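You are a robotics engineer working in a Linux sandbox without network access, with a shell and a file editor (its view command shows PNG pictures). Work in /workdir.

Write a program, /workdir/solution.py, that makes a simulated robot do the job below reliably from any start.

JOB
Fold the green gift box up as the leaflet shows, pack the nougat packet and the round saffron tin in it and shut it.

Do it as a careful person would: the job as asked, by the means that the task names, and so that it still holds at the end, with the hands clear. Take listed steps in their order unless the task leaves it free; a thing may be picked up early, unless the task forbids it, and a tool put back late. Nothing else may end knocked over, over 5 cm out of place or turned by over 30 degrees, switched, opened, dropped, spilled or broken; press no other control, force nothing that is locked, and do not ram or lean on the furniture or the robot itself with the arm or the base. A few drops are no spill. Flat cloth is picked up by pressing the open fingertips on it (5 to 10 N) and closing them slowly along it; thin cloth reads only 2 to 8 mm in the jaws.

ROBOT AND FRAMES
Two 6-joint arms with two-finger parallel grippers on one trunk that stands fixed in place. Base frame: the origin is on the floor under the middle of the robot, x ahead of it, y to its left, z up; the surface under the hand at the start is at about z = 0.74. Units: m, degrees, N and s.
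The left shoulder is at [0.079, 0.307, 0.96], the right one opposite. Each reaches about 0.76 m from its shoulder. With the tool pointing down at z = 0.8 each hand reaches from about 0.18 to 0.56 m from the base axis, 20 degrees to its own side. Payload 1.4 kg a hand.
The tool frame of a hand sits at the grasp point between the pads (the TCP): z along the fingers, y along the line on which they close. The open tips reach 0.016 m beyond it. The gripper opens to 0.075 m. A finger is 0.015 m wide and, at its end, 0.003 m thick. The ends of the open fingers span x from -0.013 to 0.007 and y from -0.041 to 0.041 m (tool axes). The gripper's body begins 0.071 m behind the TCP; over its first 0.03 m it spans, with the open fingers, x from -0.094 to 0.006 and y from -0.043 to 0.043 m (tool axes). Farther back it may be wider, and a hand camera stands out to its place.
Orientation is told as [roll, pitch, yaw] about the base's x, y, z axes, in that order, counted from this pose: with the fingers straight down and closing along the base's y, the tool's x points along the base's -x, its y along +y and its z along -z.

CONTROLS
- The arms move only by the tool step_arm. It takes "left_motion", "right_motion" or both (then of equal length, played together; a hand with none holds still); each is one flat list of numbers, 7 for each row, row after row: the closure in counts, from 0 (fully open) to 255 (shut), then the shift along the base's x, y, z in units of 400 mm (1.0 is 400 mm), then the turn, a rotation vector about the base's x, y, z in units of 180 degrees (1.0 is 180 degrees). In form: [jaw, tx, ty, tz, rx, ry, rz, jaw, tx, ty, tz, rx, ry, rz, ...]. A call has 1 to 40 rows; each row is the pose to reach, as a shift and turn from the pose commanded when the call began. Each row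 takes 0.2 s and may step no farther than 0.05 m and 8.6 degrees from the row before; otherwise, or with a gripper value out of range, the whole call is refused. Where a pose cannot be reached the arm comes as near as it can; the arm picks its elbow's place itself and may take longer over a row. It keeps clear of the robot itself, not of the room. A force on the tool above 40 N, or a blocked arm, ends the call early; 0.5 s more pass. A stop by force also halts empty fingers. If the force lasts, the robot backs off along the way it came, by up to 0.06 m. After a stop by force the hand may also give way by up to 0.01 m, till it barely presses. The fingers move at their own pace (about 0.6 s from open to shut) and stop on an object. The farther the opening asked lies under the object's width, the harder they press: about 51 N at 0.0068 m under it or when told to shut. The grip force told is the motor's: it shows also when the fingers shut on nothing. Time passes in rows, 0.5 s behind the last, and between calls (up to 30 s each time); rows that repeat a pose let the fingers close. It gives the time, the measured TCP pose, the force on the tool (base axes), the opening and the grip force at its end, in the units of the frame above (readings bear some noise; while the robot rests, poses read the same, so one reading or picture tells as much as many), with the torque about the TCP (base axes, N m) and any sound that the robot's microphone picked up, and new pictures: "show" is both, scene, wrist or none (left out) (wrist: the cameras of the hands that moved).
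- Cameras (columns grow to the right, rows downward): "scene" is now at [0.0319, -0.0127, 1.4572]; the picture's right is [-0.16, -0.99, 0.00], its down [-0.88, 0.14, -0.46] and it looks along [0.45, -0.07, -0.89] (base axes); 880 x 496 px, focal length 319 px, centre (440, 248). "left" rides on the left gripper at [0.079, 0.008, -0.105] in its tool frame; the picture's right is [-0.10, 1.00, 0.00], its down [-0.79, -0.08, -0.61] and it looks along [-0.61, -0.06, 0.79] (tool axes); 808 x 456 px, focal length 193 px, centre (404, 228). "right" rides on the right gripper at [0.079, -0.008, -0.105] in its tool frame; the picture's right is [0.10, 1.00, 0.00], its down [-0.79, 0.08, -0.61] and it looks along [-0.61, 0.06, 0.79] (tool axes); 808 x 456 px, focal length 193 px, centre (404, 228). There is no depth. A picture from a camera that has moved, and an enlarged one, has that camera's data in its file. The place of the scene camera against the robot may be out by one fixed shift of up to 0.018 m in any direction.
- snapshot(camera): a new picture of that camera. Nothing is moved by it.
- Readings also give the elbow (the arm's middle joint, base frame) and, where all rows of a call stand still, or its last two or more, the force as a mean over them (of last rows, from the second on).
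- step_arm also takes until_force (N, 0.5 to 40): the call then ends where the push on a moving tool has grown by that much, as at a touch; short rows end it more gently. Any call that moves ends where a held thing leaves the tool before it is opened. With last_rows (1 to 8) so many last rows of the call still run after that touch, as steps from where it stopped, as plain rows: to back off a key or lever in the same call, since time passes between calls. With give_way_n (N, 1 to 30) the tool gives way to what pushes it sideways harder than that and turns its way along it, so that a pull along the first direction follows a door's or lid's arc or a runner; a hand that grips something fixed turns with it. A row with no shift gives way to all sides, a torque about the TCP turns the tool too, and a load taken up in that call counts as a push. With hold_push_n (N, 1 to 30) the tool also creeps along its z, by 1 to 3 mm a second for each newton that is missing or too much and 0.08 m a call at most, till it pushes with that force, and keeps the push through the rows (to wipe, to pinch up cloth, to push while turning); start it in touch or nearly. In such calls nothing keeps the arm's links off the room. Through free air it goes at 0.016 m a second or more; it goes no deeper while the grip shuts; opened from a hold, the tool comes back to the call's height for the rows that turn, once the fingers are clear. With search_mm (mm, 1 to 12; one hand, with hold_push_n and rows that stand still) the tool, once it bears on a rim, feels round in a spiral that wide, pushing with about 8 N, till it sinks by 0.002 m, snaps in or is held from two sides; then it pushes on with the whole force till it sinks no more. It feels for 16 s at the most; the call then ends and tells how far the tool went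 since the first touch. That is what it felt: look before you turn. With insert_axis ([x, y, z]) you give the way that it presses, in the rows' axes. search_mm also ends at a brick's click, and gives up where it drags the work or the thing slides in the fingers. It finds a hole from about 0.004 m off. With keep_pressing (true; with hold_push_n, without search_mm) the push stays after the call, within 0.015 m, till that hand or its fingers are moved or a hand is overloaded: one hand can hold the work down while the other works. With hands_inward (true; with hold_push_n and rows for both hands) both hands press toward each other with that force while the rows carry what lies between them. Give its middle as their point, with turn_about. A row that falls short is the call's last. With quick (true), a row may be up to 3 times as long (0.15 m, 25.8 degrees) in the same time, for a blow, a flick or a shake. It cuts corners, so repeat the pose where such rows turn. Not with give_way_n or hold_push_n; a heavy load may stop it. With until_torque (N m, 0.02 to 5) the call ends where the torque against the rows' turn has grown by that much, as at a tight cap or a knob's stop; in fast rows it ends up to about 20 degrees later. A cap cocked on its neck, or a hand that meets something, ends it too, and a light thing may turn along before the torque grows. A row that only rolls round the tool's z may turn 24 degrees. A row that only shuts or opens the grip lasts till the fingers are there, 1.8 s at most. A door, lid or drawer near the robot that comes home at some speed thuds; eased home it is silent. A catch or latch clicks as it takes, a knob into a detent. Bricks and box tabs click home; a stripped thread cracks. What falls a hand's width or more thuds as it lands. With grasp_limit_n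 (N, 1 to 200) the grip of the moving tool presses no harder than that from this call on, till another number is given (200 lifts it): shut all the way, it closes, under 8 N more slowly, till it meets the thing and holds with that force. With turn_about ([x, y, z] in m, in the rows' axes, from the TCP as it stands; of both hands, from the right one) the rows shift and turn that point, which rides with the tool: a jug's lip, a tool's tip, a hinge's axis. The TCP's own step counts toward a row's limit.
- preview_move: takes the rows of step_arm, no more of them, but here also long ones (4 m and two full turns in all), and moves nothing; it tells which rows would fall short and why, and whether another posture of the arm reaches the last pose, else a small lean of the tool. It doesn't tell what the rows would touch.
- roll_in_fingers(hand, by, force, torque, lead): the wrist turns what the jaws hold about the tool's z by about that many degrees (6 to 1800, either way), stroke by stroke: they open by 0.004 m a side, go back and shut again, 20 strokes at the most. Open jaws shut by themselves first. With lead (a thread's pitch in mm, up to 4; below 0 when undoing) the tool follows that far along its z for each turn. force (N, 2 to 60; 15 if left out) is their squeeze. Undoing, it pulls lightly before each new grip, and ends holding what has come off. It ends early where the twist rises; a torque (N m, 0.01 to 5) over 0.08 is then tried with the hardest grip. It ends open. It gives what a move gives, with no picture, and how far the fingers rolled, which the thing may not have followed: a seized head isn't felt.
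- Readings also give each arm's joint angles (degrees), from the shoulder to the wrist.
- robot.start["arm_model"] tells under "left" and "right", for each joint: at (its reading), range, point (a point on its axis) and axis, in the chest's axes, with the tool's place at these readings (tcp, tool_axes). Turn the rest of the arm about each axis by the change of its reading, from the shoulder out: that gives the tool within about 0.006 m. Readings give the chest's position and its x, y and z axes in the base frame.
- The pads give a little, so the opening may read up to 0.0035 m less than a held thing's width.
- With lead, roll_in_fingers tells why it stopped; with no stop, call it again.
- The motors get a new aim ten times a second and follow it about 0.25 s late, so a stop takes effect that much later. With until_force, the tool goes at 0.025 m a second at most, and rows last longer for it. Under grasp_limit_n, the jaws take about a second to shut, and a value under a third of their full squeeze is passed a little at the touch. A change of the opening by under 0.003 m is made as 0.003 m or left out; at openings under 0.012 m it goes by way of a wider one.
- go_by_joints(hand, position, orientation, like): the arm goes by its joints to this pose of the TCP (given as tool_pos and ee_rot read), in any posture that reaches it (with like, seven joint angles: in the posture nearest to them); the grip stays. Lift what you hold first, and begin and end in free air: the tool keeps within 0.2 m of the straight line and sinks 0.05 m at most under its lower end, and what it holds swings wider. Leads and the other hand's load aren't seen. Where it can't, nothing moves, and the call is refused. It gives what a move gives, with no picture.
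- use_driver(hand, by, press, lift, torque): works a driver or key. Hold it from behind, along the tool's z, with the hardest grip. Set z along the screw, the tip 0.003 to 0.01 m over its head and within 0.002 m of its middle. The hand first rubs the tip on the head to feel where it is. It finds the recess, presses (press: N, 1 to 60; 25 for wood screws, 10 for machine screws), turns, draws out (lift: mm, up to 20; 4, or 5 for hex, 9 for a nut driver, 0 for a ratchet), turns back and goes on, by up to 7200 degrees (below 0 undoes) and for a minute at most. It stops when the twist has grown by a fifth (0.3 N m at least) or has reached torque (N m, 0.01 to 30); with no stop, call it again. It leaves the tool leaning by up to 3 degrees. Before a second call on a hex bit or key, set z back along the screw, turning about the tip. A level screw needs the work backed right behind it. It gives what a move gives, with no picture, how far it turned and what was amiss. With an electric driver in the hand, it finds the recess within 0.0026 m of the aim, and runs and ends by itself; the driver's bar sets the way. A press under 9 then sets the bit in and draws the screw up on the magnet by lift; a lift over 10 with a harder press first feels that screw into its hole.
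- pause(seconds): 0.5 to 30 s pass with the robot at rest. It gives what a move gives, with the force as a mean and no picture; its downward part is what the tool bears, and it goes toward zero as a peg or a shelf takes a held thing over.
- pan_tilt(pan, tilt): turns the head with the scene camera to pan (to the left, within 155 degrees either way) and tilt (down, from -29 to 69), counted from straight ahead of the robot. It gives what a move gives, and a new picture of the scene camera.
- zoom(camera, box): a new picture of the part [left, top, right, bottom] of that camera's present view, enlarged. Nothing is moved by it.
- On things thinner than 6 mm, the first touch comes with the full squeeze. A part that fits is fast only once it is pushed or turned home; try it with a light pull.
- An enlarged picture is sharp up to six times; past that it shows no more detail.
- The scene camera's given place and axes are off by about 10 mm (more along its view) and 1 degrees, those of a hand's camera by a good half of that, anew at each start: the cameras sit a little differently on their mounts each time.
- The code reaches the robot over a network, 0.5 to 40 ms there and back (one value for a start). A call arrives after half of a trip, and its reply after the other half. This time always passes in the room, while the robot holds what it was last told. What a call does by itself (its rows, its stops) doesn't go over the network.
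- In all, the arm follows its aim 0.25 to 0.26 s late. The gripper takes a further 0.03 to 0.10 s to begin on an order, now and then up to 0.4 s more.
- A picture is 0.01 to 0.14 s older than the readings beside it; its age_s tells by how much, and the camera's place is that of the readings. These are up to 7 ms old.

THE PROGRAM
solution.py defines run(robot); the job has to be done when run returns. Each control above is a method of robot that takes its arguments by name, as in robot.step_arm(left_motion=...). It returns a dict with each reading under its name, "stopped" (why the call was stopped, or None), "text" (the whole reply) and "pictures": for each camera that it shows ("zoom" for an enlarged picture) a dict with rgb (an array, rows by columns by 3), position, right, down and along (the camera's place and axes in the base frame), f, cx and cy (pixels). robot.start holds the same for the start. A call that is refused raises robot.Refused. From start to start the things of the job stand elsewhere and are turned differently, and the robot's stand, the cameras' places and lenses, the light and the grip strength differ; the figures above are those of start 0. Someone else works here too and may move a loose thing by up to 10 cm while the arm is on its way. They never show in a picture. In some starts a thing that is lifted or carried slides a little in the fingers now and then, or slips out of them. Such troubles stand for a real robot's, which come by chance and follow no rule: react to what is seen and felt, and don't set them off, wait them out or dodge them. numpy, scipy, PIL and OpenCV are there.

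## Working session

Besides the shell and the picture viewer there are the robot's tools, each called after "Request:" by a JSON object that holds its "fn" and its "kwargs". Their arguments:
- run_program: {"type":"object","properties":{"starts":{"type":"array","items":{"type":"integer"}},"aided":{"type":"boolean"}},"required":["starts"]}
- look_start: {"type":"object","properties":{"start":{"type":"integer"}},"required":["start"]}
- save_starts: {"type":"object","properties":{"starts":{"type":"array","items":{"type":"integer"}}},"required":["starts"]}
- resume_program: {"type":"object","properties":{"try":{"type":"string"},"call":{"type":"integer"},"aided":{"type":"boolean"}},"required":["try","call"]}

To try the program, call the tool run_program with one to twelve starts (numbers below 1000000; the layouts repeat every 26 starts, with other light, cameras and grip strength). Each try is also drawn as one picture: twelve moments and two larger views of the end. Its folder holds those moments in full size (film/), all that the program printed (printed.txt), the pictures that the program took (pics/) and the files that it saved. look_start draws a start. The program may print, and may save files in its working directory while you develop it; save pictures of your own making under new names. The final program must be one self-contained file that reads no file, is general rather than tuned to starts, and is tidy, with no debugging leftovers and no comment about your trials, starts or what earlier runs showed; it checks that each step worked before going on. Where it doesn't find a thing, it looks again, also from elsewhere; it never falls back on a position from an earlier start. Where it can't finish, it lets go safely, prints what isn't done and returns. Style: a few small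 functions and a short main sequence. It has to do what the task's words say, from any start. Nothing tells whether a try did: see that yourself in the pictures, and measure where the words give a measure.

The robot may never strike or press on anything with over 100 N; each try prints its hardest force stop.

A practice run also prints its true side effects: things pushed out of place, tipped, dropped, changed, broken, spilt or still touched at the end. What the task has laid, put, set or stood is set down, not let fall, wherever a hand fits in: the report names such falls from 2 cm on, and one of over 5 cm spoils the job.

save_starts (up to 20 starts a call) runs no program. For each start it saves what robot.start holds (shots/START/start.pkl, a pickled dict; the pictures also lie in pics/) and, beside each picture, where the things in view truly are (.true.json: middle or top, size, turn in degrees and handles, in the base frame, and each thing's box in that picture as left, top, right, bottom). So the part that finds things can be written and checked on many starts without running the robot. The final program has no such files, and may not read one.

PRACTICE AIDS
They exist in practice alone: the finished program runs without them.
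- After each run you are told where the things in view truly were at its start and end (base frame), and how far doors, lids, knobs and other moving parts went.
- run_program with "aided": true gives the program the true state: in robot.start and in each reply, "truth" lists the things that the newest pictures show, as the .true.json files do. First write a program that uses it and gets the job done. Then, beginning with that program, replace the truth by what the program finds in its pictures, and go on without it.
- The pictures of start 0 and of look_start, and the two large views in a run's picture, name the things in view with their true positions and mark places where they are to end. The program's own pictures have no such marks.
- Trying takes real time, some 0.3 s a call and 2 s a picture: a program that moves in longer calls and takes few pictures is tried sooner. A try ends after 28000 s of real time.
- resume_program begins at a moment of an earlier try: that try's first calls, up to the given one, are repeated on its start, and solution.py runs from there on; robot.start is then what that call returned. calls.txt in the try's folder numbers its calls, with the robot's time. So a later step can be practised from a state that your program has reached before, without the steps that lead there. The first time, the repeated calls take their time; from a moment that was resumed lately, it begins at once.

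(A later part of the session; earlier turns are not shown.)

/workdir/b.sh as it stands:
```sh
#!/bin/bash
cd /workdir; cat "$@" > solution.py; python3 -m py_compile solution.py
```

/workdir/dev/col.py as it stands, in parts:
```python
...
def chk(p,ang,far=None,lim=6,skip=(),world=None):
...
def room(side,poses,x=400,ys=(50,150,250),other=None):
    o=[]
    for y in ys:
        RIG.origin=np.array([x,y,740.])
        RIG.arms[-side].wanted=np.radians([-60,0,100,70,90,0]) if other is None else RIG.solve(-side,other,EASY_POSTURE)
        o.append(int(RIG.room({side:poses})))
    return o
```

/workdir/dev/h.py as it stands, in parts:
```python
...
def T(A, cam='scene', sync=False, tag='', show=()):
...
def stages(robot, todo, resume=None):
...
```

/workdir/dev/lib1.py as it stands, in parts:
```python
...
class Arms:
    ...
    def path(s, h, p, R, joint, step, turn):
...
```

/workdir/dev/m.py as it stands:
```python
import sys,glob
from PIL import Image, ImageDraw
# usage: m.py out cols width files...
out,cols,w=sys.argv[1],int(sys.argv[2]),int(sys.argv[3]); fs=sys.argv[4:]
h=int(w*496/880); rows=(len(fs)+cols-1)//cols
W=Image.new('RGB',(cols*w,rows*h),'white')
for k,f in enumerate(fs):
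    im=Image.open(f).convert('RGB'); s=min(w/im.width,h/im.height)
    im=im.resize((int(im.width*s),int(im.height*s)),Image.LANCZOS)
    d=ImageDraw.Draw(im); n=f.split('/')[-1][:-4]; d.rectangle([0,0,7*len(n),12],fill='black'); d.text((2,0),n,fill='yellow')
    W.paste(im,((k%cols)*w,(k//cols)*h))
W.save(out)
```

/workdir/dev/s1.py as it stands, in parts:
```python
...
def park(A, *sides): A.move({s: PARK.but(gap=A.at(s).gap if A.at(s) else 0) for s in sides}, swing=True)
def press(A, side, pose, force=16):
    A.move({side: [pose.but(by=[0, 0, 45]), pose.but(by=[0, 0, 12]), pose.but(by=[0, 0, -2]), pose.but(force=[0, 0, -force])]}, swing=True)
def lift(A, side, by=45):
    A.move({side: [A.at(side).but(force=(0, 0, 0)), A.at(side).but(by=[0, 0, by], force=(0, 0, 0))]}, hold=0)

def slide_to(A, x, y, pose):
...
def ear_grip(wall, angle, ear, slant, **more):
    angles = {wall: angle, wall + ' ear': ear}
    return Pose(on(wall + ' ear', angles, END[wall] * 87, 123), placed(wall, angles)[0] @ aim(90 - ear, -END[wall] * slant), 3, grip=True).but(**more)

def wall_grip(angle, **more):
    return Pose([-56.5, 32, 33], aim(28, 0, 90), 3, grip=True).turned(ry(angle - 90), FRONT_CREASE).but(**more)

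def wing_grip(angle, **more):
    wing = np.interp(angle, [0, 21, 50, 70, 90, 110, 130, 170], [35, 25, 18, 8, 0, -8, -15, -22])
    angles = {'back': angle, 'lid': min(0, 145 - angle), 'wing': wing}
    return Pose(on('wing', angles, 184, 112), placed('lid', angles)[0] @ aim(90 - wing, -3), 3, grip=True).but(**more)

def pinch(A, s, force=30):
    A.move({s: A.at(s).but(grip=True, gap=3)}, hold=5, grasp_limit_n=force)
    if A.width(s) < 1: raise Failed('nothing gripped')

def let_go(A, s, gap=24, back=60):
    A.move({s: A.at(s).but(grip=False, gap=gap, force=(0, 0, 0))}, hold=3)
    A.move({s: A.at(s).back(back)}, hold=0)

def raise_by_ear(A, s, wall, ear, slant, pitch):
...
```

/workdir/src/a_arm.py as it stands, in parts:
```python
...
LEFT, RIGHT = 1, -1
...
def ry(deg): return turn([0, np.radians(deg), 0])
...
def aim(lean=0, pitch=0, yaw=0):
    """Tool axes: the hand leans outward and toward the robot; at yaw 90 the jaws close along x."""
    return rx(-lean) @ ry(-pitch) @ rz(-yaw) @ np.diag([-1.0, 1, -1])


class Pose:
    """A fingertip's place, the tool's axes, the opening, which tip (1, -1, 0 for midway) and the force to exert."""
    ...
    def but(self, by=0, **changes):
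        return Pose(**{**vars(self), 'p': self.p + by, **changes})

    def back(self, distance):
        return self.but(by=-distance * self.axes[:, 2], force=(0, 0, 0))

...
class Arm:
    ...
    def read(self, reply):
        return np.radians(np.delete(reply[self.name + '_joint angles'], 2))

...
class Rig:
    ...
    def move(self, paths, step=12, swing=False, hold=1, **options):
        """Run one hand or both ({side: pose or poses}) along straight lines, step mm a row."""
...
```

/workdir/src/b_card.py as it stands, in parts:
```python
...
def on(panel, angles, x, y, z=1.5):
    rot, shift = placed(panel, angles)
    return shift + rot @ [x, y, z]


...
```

```bash
cd /workdir; sed -n 20,83p dev/s1_old.py; cat dev/col.py dev/dry.py
```

```text
        T(A, sync=True)

def pry(A, s=RIGHT):
    press(A, -s, Pose([-12, 50, 3], aim(30, 0, 90), 70))
    T(A, sync=True)
    tip = Pose([-80, 157, 0], aim(0, 0))
    A.move({s: [tip.but(by=[0, 0, 40]), tip.but(by=[0, 0, 10])]}, swing=True, hold=0)
    edge = tip.but(p=[-80, 146, 0])
    def at(a, F=2.5):
        d, n = np.array([0, cos(a), sin(a)]), np.array([0, -sin(a), cos(a)])
        return Pose([-80, 90, 1.5] + 56 * d - 1.5 * n, aim(-min(a, 18)), force=-F * d)
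    A.move({s: [tip.but(by=[0, 0, -3]), tip.but(force=[0, 0, -3]), edge.but(force=[0, -2.5, -3]), edge.but(force=[0, -4, -3])]}, step=4)
    A.move({s: [edge.but(force=[0, -3, -2]), at(0)] + [at(a) for a in range(4, 42, 4)]}, step=10, hold=0); T(A, s)
    A.move({s: [A.at(s).but(by=[0, 10, 8], force=(0, 0, 0)), tip.but(by=[0, 10, 50])]}); T(A, s, sync=True)

def ear_grip(wall, angle, ear, slant, **more):
    angles = {wall: angle, wall + ' ear': ear}
    sign = 1 if wall == 'back' else -1
    return Pose(on(wall + ' ear', angles, sign * 87, 123), placed(wall, angles)[0] @ aim(90 - ear, -sign * slant), 3, grip=True).but(**more)

def wall_grip(angle, **more):
    return Pose([-56.5, 32, 33], aim(28, 0, 90), 3, grip=True).turned(ry(angle - 90), FRONT_CREASE).but(**more)

def rolled(pose, side, roll):
    """A pose that rides with the box when its right side is raised (left for negative angles)."""
    return pose.turned(rx(-roll * side), np.array([0, 220 * np.sign(roll) * side, 0]))

def pinch(A, s, force=30):
    A.move({s: A.at(s).but(grip=True, gap=3)}, hold=5, grasp_limit_n=force)

def let_go(A, s, gap=24, back=60):
    A.move({s: A.at(s).but(grip=False, gap=gap, force=(0, 0, 0))}, hold=3)
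    A.move({s: A.at(s).back(back)}, hold=0)

def front(A, s=RIGHT):
    scoop = Pose([-86, 156, 1], aim(50, 12), 22, 1)
    A.move({s: [scoop.but(by=[0, 0, 40]), scoop.but(by=[0, 0, 8]), scoop.but(force=[0, 0, -1]), scoop.but(p=[-86, 136, 1], force=[0, 0, -1])]}, swing=True, step=5)
    def ear(e, r, **k): return Pose(on('front ear', {'front ear': e}, -86, 90 + r, -1), aim(min(50, 90 - e), 12), 22, 1).but(**k)
    A.move({s: [ear(15, 45).but(by=[0, 2, -3]), ear(40, 44), ear(45, 34), ear_grip('front', 0, 60, 13, gap=14, grip=False)]}, step=5)
    pinch(A, s); T(A, s)
    A.move({s: [ear_grip('front', a, 60, 13, force=[0, 0, -2]) for a in range(6, 49, 6)]}); T(A, s)
    lift(A, -s, 70)
    take = Pose(wall_grip(48).p, wall_grip(60).axes, 40)
    A.move({-s: [take.back(60), take]}, swing=True); T(A, -s)
    pinch(A, -s); T(A, -s)
    let_go(A, s, 40, 70)
    A.move({-s: [wall_grip(a) for a in range(60, 91, 10)]})
    A.move({-s: wall_grip(90, gap=12, grip=False)}, hold=2); pinch(A, -s, 200); T(A, s, sync=True)

def back(A, s=RIGHT):
    roll = 12 * -s
    A.move({-s: [rolled(wall_grip(90 - 10 * t), -s, roll * t) for t in (.25, .5, .75, 1)]})
    take = rolled(ear_grip('back', 0, 0, 2, grip=False, gap=70), s, roll).but(by=[0, 0, -10])
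    A.move({s: [take.back(45), take]}, swing=True); T(A, s, show=['right back ear']); print(take.p)
    pinch(A, s, 200); T(A, s)
    def go(angles):
        f = lambda a: np.array([0, 0, -0.012 * a])
        A.move({s: [rolled(ear_grip('back', a, 0, 2, force=f(a)), s, roll) for a in angles], -s: [rolled(wall_grip(np.interp(a, [90, 140], [88, 55]), force=-f(a)), -s, roll) for a in angles]}); T(A, s, show=['right back ear', 'front wall'])
    go(range(6, 121, 6)); go(range(126, 151, 6)); go(range(156, 175, 6)); go(range(168, 84, -6))
    let_go(A, s, 40, 50); T(A, s)
    A.move({-s: [rolled(wall_grip(90), -s, roll * t) for t in (.75, .5, .25, 0)]}); T(A, sync=True)

def run(robot):
    stages(robot, [front, back], ('031_start0', 'pry'))
"""offline clearance of a hand (left-hand notation) to the card"""
import sys; sys.path.insert(0,'/workdir')
import numpy as np, cv2, pickle
import solution as S
from solution import *
def box(x,y,z,d=7):
    g=np.stack(np.meshgrid(*[np.linspace(a,b,int((b-a)/d)+2) for a,b in (x,y,z)]),-1).reshape(-1,3)
    return g[(np.isin(g[:,0],x))|np.isin(g[:,1],y)|np.isin(g[:,2],z)]
th=np.radians(np.arange(0,360,15))
BODY=np.vstack([box((-94,6),(-47,47),(-101,-71)), np.vstack([np.c_[-44+33*np.cos(th),33*np.sin(th),np.full(len(th),z)] for z in range(-190,-100,8)])])
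c=box((-22,22),(-22,22),(-22,5)); CAM=np.vstack([c@ry(-37.6).T+[79,0,-105], box((0,70),(-12,12),(-140,-125))])
def parts(p):
    tcp=p.p-p.axes@p.offset(); F=FINGER[::1]
    out={}
    for n,s in (('f+',1),('f-',-1)):
        f=F[F[:,1]*s>0]; fi=f.copy(); fi[:,1]=s*np.interp(-f[:,2],[0,25,68],[0,0,4])
        out[n]=np.vstack([f,fi])+[1.5,s*p.gap/2,16]
    out['body']=BODY; out['cam']=CAM
    return {k:tcp+v@p.axes.T for k,v in out.items()}
def poly_d(pts,poly):
    a=np.array(poly,float); b=np.roll(a,-1,0); d=b-a; L=(d*d).sum(1)+1e-9
    t=np.clip(((pts[:,None]-a)*d).sum(2)/L,0,1); dist=np.linalg.norm(pts[:,None]-a-t[...,None]*d,axis=2).min(1)
    y=pts[:,1,None]; cross=((a[:,1]>y)!=(b[:,1]>y))&(pts[:,0,None]<a[:,0]+(y-a[:,1])*d[:,0]/np.where(d[:,1]==0,1,d[:,1]))
    return np.where(cross.sum(1)%2,0,dist)
def chk(p,ang,far=None,lim=6,skip=(),world=None):
    P=parts(p); res={}
    for k,v in P.items():
        z=(v if world is None else v@world[0].T+world[1])[:,2].min()
        if z<lim: res['table/'+k]=z
        for sgn,an in ((1,ang),(-1,far or ang)):
            for n in PANELS:
                if n in skip and k[0]=='f': continue
                r,s=placed(n,an); q=(v*[1,sgn,1]-s)@r; q=q[np.abs(q[:,2]-1.5)<lim+2]
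                if len(q):
                    d=np.hypot(poly_d(q[:,:2],PANELS[n][3]),q[:,2]-1.5).min()-1.5
                    key=('~' if sgn<0 and n not in('floor','front','back','lid','tuck') else '')+n+'/'+k
                    if d<lim: res[key]=min(d,res.get(key,99))
    return ' '.join('%s:%.0f'%kv for kv in res.items())
class F_: start=pickle.load(open('/workdir/shots/0/start.pkl','rb'))
RIG=Rig(F_)
def room(side,poses,x=400,ys=(50,150,250),other=None):
    o=[]
    for y in ys:
        RIG.origin=np.array([x,y,740.])
        RIG.arms[-side].wanted=np.radians([-60,0,100,70,90,0]) if other is None else RIG.solve(-side,other,EASY_POSTURE)
        o.append(int(RIG.room({side:poses})))
    return o
import sys; sys.path.insert(0,'/workdir')
import pickle, solution as S, numpy as np, io,contextlib,os
class Fake:
    def __init__(s,b): s.start=pickle.load(open('/workdir/shots/0/start.pkl','rb')); s.BOX=b
    def __getattr__(s,n): return lambda **k: dict(s.start, pictures={'zoom':0}, text='clock', stopped=None, truth=[])
os.chdir('/tmp'); S.DRY=True
mv=S.Rig.move
def move(A,paths,**k):
    ps={s:(p if isinstance(p,list) else [p]) for s,p in paths.items()}
    r=min(A.room({s:[p[min(i,len(p)-1)]] for s,p in ps.items()}) for i in range(max(map(len,ps.values()))))
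    if r<8: print('   room %.0f line %d'%(r,sys._getframe(1).f_lineno),sys._getframe(1).f_code.co_name,[(S.NAME[s],p[-1].p.round()) for s,p in ps.items()],file=sys.stderr)
    mv(A,paths,**k)
S.Rig.move=move
for b in ([[345,50,740.]] if len(sys.argv)<2 else [[390,y,740.] for y in map(float,sys.argv[1:])]):
    print(b,file=sys.stderr)
    try:
        with contextlib.redirect_stdout(io.StringIO()): S.run(Fake(b))
        print('ok',file=sys.stderr)
    except S.Failed as e:
        import traceback; print('FAIL',e,[(f.name,f.lineno) for f in traceback.extract_tb(e.__traceback__)][3:-3],file=sys.stderr)
```

```bash
cd /workdir; cat > /tmp/t1.py <<'E'
import sys; sys.path.insert(0,'/workdir/dev')
from col import *
def gu(x,y,pitch,lean=7):
    tip=Pose([x,y+8,0],aim(lean,pitch),70,1); up=tip.but(by=[0,-10,20]); return [tip.but(by=[0,0,30]),tip,up,up.but(axes=aim(60,pitch),gap=40)]
ys=(130,170,210)
for x in (370,385,400,415):
    print('x',x)
    for p in (0,8,14,20): print('  back pry',p,room(RIGHT,gu(82,144,p),x,ys),' front pry',room(RIGHT,gu(-82,144,p),x,ys))
    for sl in (0,10,20): print('  front grip',sl,[room(RIGHT,[ear_grip('front',a,e,sl) for a in (0,24,48)],x,ys) for e in (42,50)], chk(ear_grip('front',48,42,sl),{'front':48,'front ear':42,'back':82},skip=['front ear']),'|',chk(ear_grip('front',0,42,sl),{'front':0,'front ear':42,'back':82},skip=['front ear']))
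    print('  back grip',room(RIGHT,[ear_grip('back',a,42,0) for a in (0,24,48)],x,ys),'wing',room(RIGHT,[wing_grip(a) for a in range(21,176,22)]+[wing_grip(21).back(50)],x,ys))
    print('  wallgrip',room(LEFT,[wall_grip(a) for a in (60,90,113)]+[wall_grip(60).back(60)],x,ys),'holder',room(LEFT,[Pose([-30,40,3],aim(0,33,90))],x,ys),room(LEFT,[Pose([-12,50,3],aim(30,0,90),70)],x,ys))
E
python3 /tmp/t1.py
```

```text
x 370
  back pry 0 [55, -99, -99]  front pry [-1, -1, -1]
  back pry 8 [110, 83, -99]  front pry [-18, -18, -18]
  back pry 14 [127, 121, 83]  front pry [-30, -30, -30]
  back pry 20 [123, 123, 123]  front pry [-36, -36, -36]
  front grip 0 [[-6, -6, -6], [-6, -6, -6]] table/f+:-3 top/f+:4 inner/f+:-1 table/f-:1 top/f-:1 inner/f-:-1 table/body:-16 back ear/body:3 inner/body:-1 | 
  front grip 10 [[-27, -27, -27], [-27, -27, -27]] table/body:3 inner/body:2 | 
  front grip 20 [[-36, -36, -36], [-36, -36, -36]]  | 
  back grip [105, 106, 106] wing [46, 58, 57]
  wallgrip [9, 6, 5] holder [46, 42, 38] [128, 102, 76]
x 385
  back pry 0 [-99, -99, -99]  front pry [13, 13, 13]
  back pry 8 [98, 42, -99]  front pry [-3, -3, -3]
  back pry 14 [125, 109, -99]  front pry [-15, -15, -15]
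  back pry 20 [138, 138, 113]  front pry [-25, -25, -25]
  front grip 0 [[8, 8, 8], [8, 8, 8]] table/f+:-3 top/f+:4 inner/f+:-1 table/f-:1 top/f-:1 inner/f-:-1 table/body:-16 back ear/body:3 inner/body:-1 | 
  front grip 10 [[-12, -12, -12], [-12, -12, -12]] table/body:3 inner/body:2 | 
  front grip 20 [[-30, -30, -30], [-30, -30, -30]]  | 
  back grip [118, 120, 121] wing [43, 59, 71]
  wallgrip [16, 14, 15] holder [54, 50, 46] [126, 101, 76]
x 400
  back pry 0 [-99, -99, -99]  front pry [28, 28, 28]
  back pry 8 [83, -99, -99]  front pry [11, 11, 11]
  back pry 14 [123, 93, -99]  front pry [0, 0, 0]
  back pry 20 [139, 134, 74]  front pry [-10, -10, -10]
  front grip 0 [[23, 23, 23], [23, 23, 23]] table/f+:-3 top/f+:4 inner/f+:-1 table/f-:1 top/f-:1 inner/f-:-1 table/body:-16 back ear/body:3 inner/body:-1 | 
  front grip 10 [[2, 2, 2], [2, 2, 2]] table/body:3 inner/body:2 | 
  front grip 20 [[-15, -15, -15], [-15, -15, -15]]  | 
  back grip [126, 132, 136] wing [41, 56, 70]
  wallgrip [24, 22, 25] holder [62, 58, 54] [124, 101, 76]
x 415
  back pry 0 [-99, -99, -99]  front pry [43, 43, 43]
  back pry 8 [-99, -99, -99]  front pry [26, 26, 26]
  back pry 14 [111, -99, -99]  front pry [14, 14, 14]
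  back pry 20 [138, 122, -99]  front pry [4, 4, 4]
  front grip 0 [[38, 38, 38], [33, 36, 24]] table/f+:-3 top/f+:4 inner/f+:-1 table/f-:1 top/f-:1 inner/f-:-1 table/body:-16 back ear/body:3 inner/body:-1 | 
  front grip 10 [[17, 17, 17], [17, 17, 17]] table/body:3 inner/body:2 | 
  front grip 20 [[0, 0, 0], [0, 0, 0]]  | 
  back grip [131, 136, 125] wing [39, 53, -99]
  wallgrip [33, 30, 35] holder [72, 68, 64] [122, 100, 77]
```

```bash
cd /workdir; python3 - <<'E'
s=open('dev/s1.py').read()
s=s[:s.index('def run(robot)')]
s+='''def front_push(angle, force):
    pitch = np.interp(angle, [80, 113, 170], [10, -20, -5])
    return Pose(on('front', {'front': angle}, -92, 32, -1), aim(28, pitch, 90), 50, -1, ry(angle) @ [0.3 * force, 0, force])

def frontear(A, s=RIGHT):
    park(A, RIGHT)
    slide_to(A, 415, A.origin[1], Pose([-10, 0, 3], aim(0, 25), 70))
    press(A, -s, Pose([-12, 50, 3], aim(30, 0, 90), 70), 20); T(A, sync=True)
    raise_by_ear(A, s, 'front', 45, 13, 8)

def front(A, s=RIGHT):
    lift(A, -s, 70)
    take = Pose(wall_grip(48).p, wall_grip(60).axes, 40)
    A.move({-s: [take.back(60), take]}, swing=True); T(A, -s)
    pinch(A, -s); T(A, -s)
    let_go(A, s, 40, 70)
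    A.move({-s: [wall_grip(a, force=[0, 0, -3]) for a in (60, 70, 80, 90, 100, 113)]}); T(A, s, sync=True)
    A.move({-s: [front_push(113, 3).but(gap=3), front_push(113, 3)]}, step=4); T(A, s)
    A.move({-s: [front_push(a, a / 28) for a in range(120, 169, 8)]}, step=6); T(A, s)
    A.move({-s: [front_push(a, max(0, a - 100) / 15) for a in range(160, 69, -10)]}, step=6); T(A, s)
    lift(A, -s, 70); T(A, sync=True)

def run(robot):
    stages(robot, [frontear, front], ('049_start0', 'back'))
'''
open('dev/s1.py','w').write(s)
E
./b.sh src/a_arm.py src/b_card.py dev/h.py dev/s1.py; sed -i 's/truth=\[\])/truth=[], left_grip_width=0.002, right_grip_width=0.002)/' dev/dry.py; python3 dev/dry.py
```

```text
[345, 50, 740.0]
ok
```

Request:
{"fn": "resume_program", "kwargs": {"try": "049_start0", "call": 61, "aided": true}}

```text
start 0: the program ran to its end; ended at 201 s after 44 calls; force stops 0; side effects: none; picture: runs/050_start0/film.png
truly, at the start (base frame, m): green gift box middle [0.345, 0.05, 0.741], turned -90.0 degrees; nougat packet middle [0.385, -0.315, 0.756], turned -75.0 degrees; green gift box inside top [0.349, 0.05, 0.743], turned -90.0 degrees; round saffron tin middle [0.296, -0.338, 0.756], turned -75.0 degrees; sweets board middle [0.339, -0.327, 0.744], turned -75.0 degrees; green gift box left inner wall middle [0.345, 0.238, 0.741], turned to 0.0 degrees (shut 90.0, open 0.0); green gift box left wall top middle [0.345, 0.206, 0.741], turned to 0.0 degrees (shut 90.0, open 0.0); green gift box right inner wall middle [0.345, -0.138, 0.741], turned to 0.0 degrees (shut 90.0, open 0.0); green gift box left outer wall middle [0.345, 0.173, 0.741], turned to -0.0 degrees (shut 90.0, open 0.0); green gift box right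 wall top middle [0.345, -0.106, 0.741], turned to 0.0 degrees (shut 90.0, open 0.0); green gift box left front ear middle [0.26, 0.165, 0.741], turned to -0.0 degrees (shut 90.0, open 0.0); green gift box right outer wall middle [0.345, -0.073, 0.741], turned to -0.0 degrees (shut 90.0, open 0.0); green gift box left back ear middle [0.43, 0.165, 0.741], turned to 0.0 degrees (shut 90.0, open 0.0); green gift box right back ear middle [0.43, -0.065, 0.741], turned to 0.0 degrees (shut 90.0, open 0.0); green gift box right front ear middle [0.26, -0.065, 0.741], turned to -0.0 degrees (shut 90.0, open 0.0); green gift box right lid wing middle [0.516, -0.054, 0.741], turned to 0.0 degrees (shut 90.0, open 0.0)
truly, at the end (base frame, m): green gift box middle [0.499, 0.127, 0.741], turned -101.0 degrees; nougat packet middle [0.385, -0.315, 0.756], turned -75.0 degrees; green gift box inside top [0.503, 0.127, 0.743], turned -101.0 degrees; round saffron tin middle [0.296, -0.338, 0.756], turned -75.0 degrees; green gift box right front ear middle [0.409, 0.03, 0.768], turned to 23.8 degrees (shut 90.0, open 0.0); green gift box front wall middle [0.423, 0.142, 0.762], turned to 44.1 degrees (shut 90.0, open 0.0); green gift box right inner wall middle [0.463, -0.057, 0.743], turned to 1.2 degrees (shut 90.0, open 0.0); green gift box right wall top middle [0.469, -0.026, 0.742], turned to 1.1 degrees (shut 90.0, open 0.0); green gift box right outer wall middle [0.475, 0.007, 0.742], turned to 0.0 degrees (shut 90.0, open 0.0); green gift box left front ear middle [0.446, 0.255, 0.761], turned to 1.0 degrees (shut 90.0, open 0.0); green gift box right back ear middle [0.542, 0.002, 0.768], turned to 3.7 degrees (shut 90.0, open 0.0); green gift box left outer wall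 middle [0.523, 0.248, 0.742], turned to 0.0 degrees (shut 90.0, open 0.0); green gift box right lid wing middle [0.577, 0.006, 0.848], turned to 1.5 degrees (shut 90.0, open 0.0); green gift box back wall middle [0.567, 0.114, 0.768], turned to 65.3 degrees (shut 90.0, open 0.0); green gift box left wall top middle [0.529, 0.28, 0.742], turned to 0.4 degrees (shut 90.0, open 0.0); green gift box lid middle [0.597, 0.108, 0.847], turned to 4.8 degrees (shut 90.0, open 0.0)
truly, parts that move: green gift box left inner wall turns from 90 (shut) to 0 (open) degrees: 0 at the start, 0 to 0 on the way, 0 at the end; green gift box left wall top turns from 90 (shut) to 0 (open) degrees: 0 at the start, 0 to 0.4 on the way, 0.4 at the end; green gift box right inner wall turns from 90 (shut) to 0 (open) degrees: 0 at the start, 0 to 1.4 on the way, 1.2 at the end; green gift box left outer wall turns from 90 (shut) to 0 (open) degrees: -0 at the start, -0 to 1.5 on the way, 0 at the end; green gift box right wall top turns from 90 (shut) to 0 (open) degrees: 0 at the start, 0 to 3.5 on the way, 1.1 at the end; green gift box left front ear turns from 90 (shut) to 0 (open) degrees: -0 at the start, -0 to 1.2 on the way, 1 at the end; green gift box right outer wall turns from 90 (shut) to 0 (open) degrees: -0 at the start, -6.5 to 0.9 on the way, 0 at the end; green gift box left back ear turns from 90 (shut) to 0 (open) degrees: 0 at the start, -1 to 0 on the way, -1 at the end
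T66  BW=67 L=5 RBE=4 RLW=2 box [-28.   2.   1.] 1.0 tilt 0 | l[ 2. -1.  0.] w70 r[0. 1. 0.] w50
T70  BW=67 L=5 RBE=4 RLW=2 box [-14.   2.   1.] 0.0 tilt 0 | l[1. 0. 0.] w70 r[1. 0. 1.] w50
T74  BW=67 L=5 RBE=4 RLW=2 box [-3.  1.  1.] -1.0 tilt 0 | l[2. 0. 1.] w70 r[1. 0. 2.] w50
T77  BW=67 L=5 RBE=4 box [0. 0. 1.] 0.0 tilt 0 | l[-6.  1. -2.] w70 r[ 1. -0.  2.] w50
T81 up BW=67 RBE=4 RFE=17 box [0. 0. 1.] 0.0 tilt 0 | l[-6.  1. -2.] w70 r[ 1. -5. -3.] w70
T83  BW=67 RFE=21 box [0. 1. 1.] 0.0 tilt 0 | l[-5.  1. -1.] w70 r[-5.  1. -2.] w39
T86  BW=67 RFE=45 box [0. 0. 1.] 0.0 tilt 0 | l[-5.  1. -1.] w70 r[ 1. -1.  1.] w2
T88  BW=67 FW=47 RBE=4 RFE=47 box [0. 0. 1.] 0.0 tilt 0 | l[-5.  1. -1.] w70 r[-1.  2. -4.] w2
== frontear ends at call 88
T91  BW=67 FW=45 RBE=4 RFE=44 RLW=2 box [-1.  2.  4.] 1.0 tilt 2 | l[-1.  0. -1.] w40 r[1. 2. 1.] w2
T93  BW=67 FW=50 RBE=4 RFE=44 RLW=2 box [ 4. -3.  7.] -1.0 tilt 5 | l[ 8. -3.  5.] w3 r[4. 4. 5.] w2
T97  BW=67 FW=108 RBE=4 RFE=24 RLW=2 ROW=-6 RWT=4 box [23. -6.  4.] -1.0 tilt 2 | l[15. -5. -5.] w2 r[-0.  2. -0.] w40
T99  BW=65 FW=55 RBE=4 RFE=24 box [ 65. -10.   1.] -9.0 tilt 0 | l[16.  3. -8.] w50 r[0. 1. 1.] w40
T101  BW=65 FW=45 RBE=4 RFE=24 box [ 75. -13.   1.] -10.0 tilt 0 | l[-3.  4. -4.] w50 r[0. 1. 1.] w40
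T103  BW=65 FW=44 RBE=4 RFE=24 box [ 64. -10.   1.] -9.0 tilt 0 | l[-1.  2. -1.] w50 r[1. 2. 1.] w40
T105  BW=65 FW=44 L=5 RBE=4 RFE=24 box [ 64. -10.   1.] -9.0 tilt 0 | l[ 2. -1. -0.] w50 r[2. 1. 2.] w40
== front ends at call 105
```

```bash
cd /workdir; ls runs/050_start0/pics/*.png | tr '\n' ' '; python3 dev/m.py pics/a.png 3 520 $(ls runs/050_start0/pics/*.png | tail -9)
```

```text
runs/050_start0/pics/080_zoom.png runs/050_start0/pics/087_zoom.png runs/050_start0/pics/092_zoom.png runs/050_start0/pics/097_zoom.png runs/050_start0/pics/101_zoom.png runs/050_start0/pics/105_right.png runs/050_start0/pics/108_right.png runs/050_start0/pics/111_right.png runs/050_start0/pics/113_right.png runs/050_start0/pics/117_left.png runs/050_start0/pics/119_left.png runs/050_start0/pics/124_right.png runs/050_start0/pics/126_right.png runs/050_start0/pics/129_right.png runs/050_start0/pics/131_right.png runs/050_start0/pics/133_zoom.png 
```

View /workdir/pics/a.png

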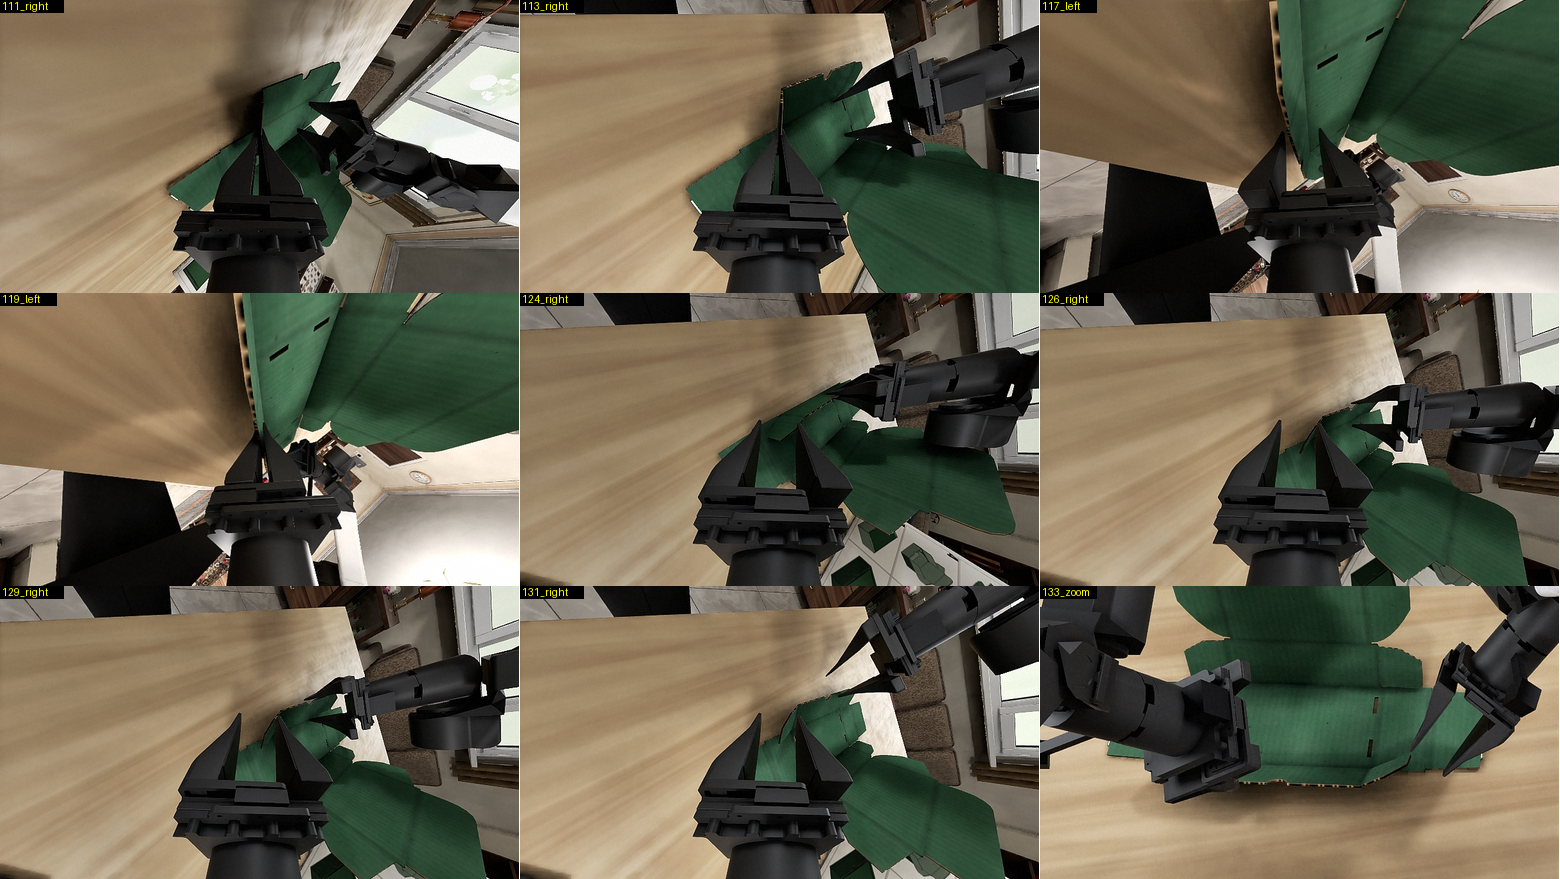

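```bash
cd /workdir; python3 - <<'E'
s=open('dev/s1.py').read()
a=s.index('def back(A'); 
s=s[:a]+'''def back_push(angle, force):
    return Pose(on('back', {'back': angle}, 101, 25, -0.5), aim(15, 0, 90), force=[0, 0, -force])

def back(A, s=RIGHT):
    def go(angles): A.move({s: [wing_grip(a, force=[0, 0, -np.interp(a, [90, 170], [0, 3])]) for a in angles]})
    take = wing_grip(21, grip=False, gap=60)
    A.move({s: [take.back(50), take]}, swing=True); pinch(A, s, 200); T(A, s)
    go(range(25, 116, 5)); T(A, s)
    at = A.at(-s).but(force=(0, 0, 0))
    A.move({-s: [at, at.but(by=[0, 0, 12]), at.but(by=[-10, 20, 30]), at.but(by=[-10, 130, 40]), Pose([-30, 220, 70], aim(12, 20, 90)), Pose([50, 200, 80], aim(15, 0, 90))]}, hold=0)
    go(range(120, 151, 5)); T(A)
    A.move({-s: [back_push(125, 0).but(by=[5, 0, 35]), back_push(125, 0)]}, hold=0); T(A, s)
    A.move({-s: [back_push(a, f) for a, f in ((135, 3), (145, 5), (155, 5), (160, 5))], s: [wing_grip(a) for a in (150, 152, 156, 160)]}, step=5); T(A, s); T(A, -s)
    A.move({-s: [back_push(a, f) for a, f in ((150, 3), (135, 1), (120, 0))], s: [wing_grip(a) for a in (155, 150, 145)]}, step=6, hold=0)
    A.move({-s: [back_push(120, 0).but(by=[10, 10, 40]), Pose([50, 230, 110], aim(15, 0, 90))]}, hold=0)
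    go(range(140, 89, -5))
    let_go(A, s, 50, 60); T(A, s, sync=True); park(A, LEFT, RIGHT); T(A, sync=True)

def front_push(angle, force):
    pitch = np.interp(angle, [70, 90, 113, 170], [15, 0, -15, -5])
    return Pose(on('front', {'front': angle}, -92, 45, -1), aim(28, pitch, 90), 50, -1, ry(angle) @ [0, 0, force])

def frontear(A, s=RIGHT):
    slide_to(A, 415, A.origin[1], Pose([-10, 0, 3], aim(0, 25), 70))
    press(A, -s, Pose([-12, 50, 3], aim(30, 0, 90), 70), 20); T(A, sync=True)
    raise_by_ear(A, s, 'front', 45, 13, 8)

def front(A, s=RIGHT):
    lift(A, -s, 70)
    take = Pose(wall_grip(48).p, wall_grip(55).axes, 40)
    A.move({-s: [take.back(60), take]}, swing=True); T(A, -s)
    pinch(A, -s); T(A, -s)
    let_go(A, s, 40, 70)
    A.move({-s: [wall_grip(a) for a in (60, 70, 80, 90)]}); T(A, s, sync=True)
    A.move({s: Pose([10, -0 + 130, 100], aim(35, 0, 90))}, swing=True, hold=0)
    press(A, s, Pose([20, 72, 3], aim(35, 5, 90)), 14); T(A, s, sync=True)
    A.move({-s: [front_push(90, 0).but(gap=3), front_push(90, 2)]}, step=4); T(A, s)
    A.move({-s: [front_push(a, a / 28) for a in range(97, 161, 7)]}, step=6); T(A, s)
    A.move({-s: [front_push(a, max(0, a - 100) / 15) for a in range(150, 69, -10)]}, step=6); T(A, s)
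    lift(A, -s, 70); lift(A, s, 70); T(A, sync=True)

def run(robot):
    stages(robot, [back, frontear, front], ('049_start0', 'backear'))
'''
s=s.replace("Pose([-56.5, 32, 33], aim(28, 0, 90)","Pose([-56.5, 45, 33], aim(28, 0, 90)")
open('dev/s1.py','w').write(s)
E
./b.sh src/a_arm.py src/b_card.py dev/h.py dev/s1.py; python3 dev/dry.py
```

```text
[345, 50, 740.0]
ok
```

Request:
{"fn": "resume_program", "kwargs": {"try": "049_start0", "call": 40, "aided": true}}

```text
start 0: the program ran to its end; ended at 213 s after 64 calls; force stops 0; side effects: none; picture: runs/051_start0/film.png
truly, at the start (base frame, m): green gift box middle [0.345, 0.05, 0.741], turned -90.0 degrees; nougat packet middle [0.385, -0.315, 0.756], turned -75.0 degrees; green gift box inside top [0.349, 0.05, 0.743], turned -90.0 degrees; round saffron tin middle [0.296, -0.338, 0.756], turned -75.0 degrees; sweets board middle [0.339, -0.327, 0.744], turned -75.0 degrees; green gift box left inner wall middle [0.345, 0.238, 0.741], turned to 0.0 degrees (shut 90.0, open 0.0); green gift box left wall top middle [0.345, 0.206, 0.741], turned to 0.0 degrees (shut 90.0, open 0.0); green gift box right inner wall middle [0.345, -0.138, 0.741], turned to 0.0 degrees (shut 90.0, open 0.0); green gift box left outer wall middle [0.345, 0.173, 0.741], turned to -0.0 degrees (shut 90.0, open 0.0); green gift box right wall top middle [0.345, -0.106, 0.741], turned to 0.0 degrees (shut 90.0, open 0.0); green gift box left front ear middle [0.26, 0.165, 0.741], turned to -0.0 degrees (shut 90.0, open 0.0); green gift box right outer wall middle [0.345, -0.073, 0.741], turned to -0.0 degrees (shut 90.0, open 0.0); green gift box left back ear middle [0.43, 0.165, 0.741], turned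 to 0.0 degrees (shut 90.0, open 0.0); green gift box right back ear middle [0.43, -0.065, 0.741], turned to 0.0 degrees (shut 90.0, open 0.0); green gift box right front ear middle [0.26, -0.065, 0.741], turned to -0.0 degrees (shut 90.0, open 0.0); green gift box right lid wing middle [0.516, -0.054, 0.741], turned to 0.0 degrees (shut 90.0, open 0.0)
truly, at the end (base frame, m): green gift box middle [0.442, 0.132, 0.741], turned -101.0 degrees; green gift box inside top [0.446, 0.131, 0.743], turned -101.0 degrees; round saffron tin middle [0.296, -0.338, 0.756], turned -75.0 degrees; green gift box right lid wing middle [0.507, 0.014, 0.852], turned to 0.7 degrees (shut 90.0, open 0.0); green gift box right back ear middle [0.482, 0.008, 0.769], turned to 7.1 degrees (shut 90.0, open 0.0); green gift box right outer wall middle [0.419, 0.011, 0.742], turned to 0.0 degrees (shut 90.0, open 0.0); green gift box back wall middle [0.507, 0.12, 0.77], turned to 71.6 degrees (shut 90.0, open 0.0); green gift box lid middle [0.527, 0.116, 0.851], turned to 6.8 degrees (shut 90.0, open 0.0); green gift box right front ear middle [0.357, 0.034, 0.77], turned to 24.1 degrees (shut 90.0, open 0.0); green gift box front wall middle [0.369, 0.146, 0.765], turned to 52.9 degrees (shut 90.0, open 0.0); green gift box right wall top middle [0.413, -0.021, 0.742], turned to -0.0 degrees (shut 90.0, open 0.0); green gift box left front ear middle [0.392, 0.259, 0.764], turned to 1.2 degrees (shut 90.0, open 0.0); green gift box right inner wall middle [0.407, -0.053, 0.742], turned to 0.2 degrees (shut 90.0, open 0.0); green gift box tuck flap middle [0.543, 0.113, 0.93], turned to -0.0 degrees (shut 90.0, open 0.0); green gift box left outer wall middle [0.465, 0.253, 0.741],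 turned to -0.0 degrees (shut 90.0, open 0.0); green gift box left lid wing middle [0.547, 0.217, 0.852], turned to 0.0 degrees (shut 90.0, open 0.0)
truly, parts that move: green gift box left inner wall turns from 90 (shut) to 0 (open) degrees: 0 at the start, 0 to 0 on the way, 0 at the end; green gift box left wall top turns from 90 (shut) to 0 (open) degrees: 0 at the start, 0 to 0.5 on the way, 0.4 at the end; green gift box right inner wall turns from 90 (shut) to 0 (open) degrees: 0 at the start, 0 to 1 on the way, 0.2 at the end; green gift box left outer wall turns from 90 (shut) to 0 (open) degrees: -0 at the start, -0 to 1 on the way, -0 at the end; green gift box right wall top turns from 90 (shut) to 0 (open) degrees: 0 at the start, 0 to 1.2 on the way, -0 at the end; green gift box left front ear turns from 90 (shut) to 0 (open) degrees: -0 at the start, -0 to 1.3 on the way, 1.2 at the end; green gift box right outer wall turns from 90 (shut) to 0 (open) degrees: -0 at the start, -1.7 to 1.6 on the way, 0 at the end; green gift box left back ear turns from 90 (shut) to 0 (open) degrees: 0 at the start, -2.9 to 0 on the way, -1.3 at the end
T43  BW=20 RBE=21 RLW=26 box [1. 0. 1.] 0.0 tilt 0 | l[-10.   6.  -3.] w0 r[ 1. -1. -4.] w2
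T45  BW=99 L=18 RBE=21 RLW=-9 box [0. 0. 2.] 0.0 tilt 0 | l[-10.   6.  -3.] w0 r[10. -1.  6.] w2
T48  L=11 RLW=-16 box [-14.   4.   1.] 4.0 tilt 0 | l[ 1. -0. -1.] w0 r[-4. -2.  8.] w2
T50  BW=135 L=12 RLW=-16 box [-14.   4.   1.] 4.0 tilt 0 | l[-4.  3. -1.] w0 r[-3. -2.  8.] w2
T52  BW=137 L=10 LBE=-3 RBE=-2 RLW=-16 box [-13.   7.   1.] 5.0 tilt 0 | l[11.  3. -3.] w0 r[ 1. -5. 15.] w2
T53  BW=137 L=10 LBE=-3 RBE=-2 RLW=-16 box [-13.   7.   1.] 5.0 tilt 0 | l[11.  3. -3.] w0 r[ 1. -5. 15.] w2
T59  L=8 RBE=7 box [-8.  1.  1.] 1.0 tilt 0 | l[-3. -2. -1.] w0 r[ 1. -1. -1.] w50
T61  RBE=7 box [0. 0. 1.] 0.0 tilt 0 | l[-2. -2. -1.] w0 r[ 2.  1. -1.] w50
== back ends at call 61
T65  BW=72 L=7 RBE=7 box [-17.   1.   1.] 0.0 tilt 0 | l[ 2. -1. -1.] w70 r[2. 0. 1.] w50
T69  BW=72 L=7 RBE=7 box [-7.  0.  1.] 0.0 tilt 0 | l[ 0.  0. -0.] w70 r[ 2. -0.  1.] w50
T72  BW=72 L=7 RBE=7 box [0. 0. 1.] 0.0 tilt 0 | l[-5.  2. -2.] w70 r[ 3. -0.  2.] w50
T76 up BW=72 RBE=7 RFE=19 box [0. 0. 1.] 0.0 tilt 0 | l[-5.  2. -1.] w70 r[ 2. -6. -2.] w71
T78  BW=72 RFE=20 box [0. 0. 1.] 0.0 tilt 0 | l[-5.  2. -1.] w70 r[-4.  1. -2.] w39
T81  BW=72 RFE=45 box [0. 0. 1.] 0.0 tilt 0 | l[-6.  2. -2.] w70 r[ 1. -1.  1.] w2
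T83  BW=72 FW=46 RBE=7 RFE=46 box [0. 0. 1.] 0.0 tilt 0 | l[-6.  2. -2.] w70 r[-2.  2. -3.] w2
== frontear ends at call 83
T86  BW=72 FW=44 RBE=7 RFE=44 box [0. 3. 4.] 1.0 tilt 3 | l[-0.  2. -1.] w40 r[-0.  0.  2.] w2
T88  BW=72 FW=46 RBE=7 RFE=44 box [3. 0. 6.] 0.0 tilt 4 | l[ 6. -0.  3.] w3 r[1. 1. 4.] w2
T92  BW=72 FW=77 RBE=7 RFE=24 box [21. -3. 10.] -1.0 tilt 8 | l[18. -2.  6.] w2 r[2. 1. 3.] w40
T95  BW=72 FW=79 L=7 RBE=7 RFE=24 ROW=2 box [-2.  1.  8.] 0.0 tilt 7 | l[16. -2.  3.] w2 r[-3.  2.  2.] w0
T97  BW=71 FW=78 RBE=7 RFE=24 box [5. 0. 1.] -4.0 tilt 0 | l[-5.  0. -0.] w50 r[-5.  4. -1.] w0
T99  BW=72 FW=96 RBE=7 RFE=24 box [15. -1.  1.] -10.0 tilt 0 | l[-11.   1.  18.] w50 r[-4.  6. -1.] w0
T101  BW=72 FW=53 L=7 RBE=7 RFE=24 box [15. -1.  1.] -10.0 tilt 0 | l[-4.  2. -3.] w50 r[-4.  6. -2.] w0
T104  BW=72 FW=53 L=7 RBE=7 RFE=24 box [15. -1.  1.] -10.0 tilt 0 | l[-1.  1. -1.] w50 r[ 3.  1. -3.] w0
== front ends at call 104
```

```bash
cd /workdir; sed -n '86,104p' runs/051_start0/calls.txt | cut -c1-420; python3 dev/m.py pics/a.png 3 520 $(ls runs/051_start0/pics/*.png | tail -8)
```

```text
86 179.7 s snapshot
87 183.1 s step_arm
88 183.1 s snapshot
89 185.0 s step_arm
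90 186.7 s step_arm
91 188.8 s step_arm
92 188.8 s snapshot
93 194.0 s step_arm
94 197.7 s step_arm
95 197.7 s snapshot
96 200.2 s step_arm
97 200.2 s snapshot
98 203.6 s step_arm
99 203.6 s snapshot
100 208.0 s step_arm
101 208.0 s snapshot
102 209.9 s step_arm
103 212.8 s step_arm
104 212.8 s zoom
```

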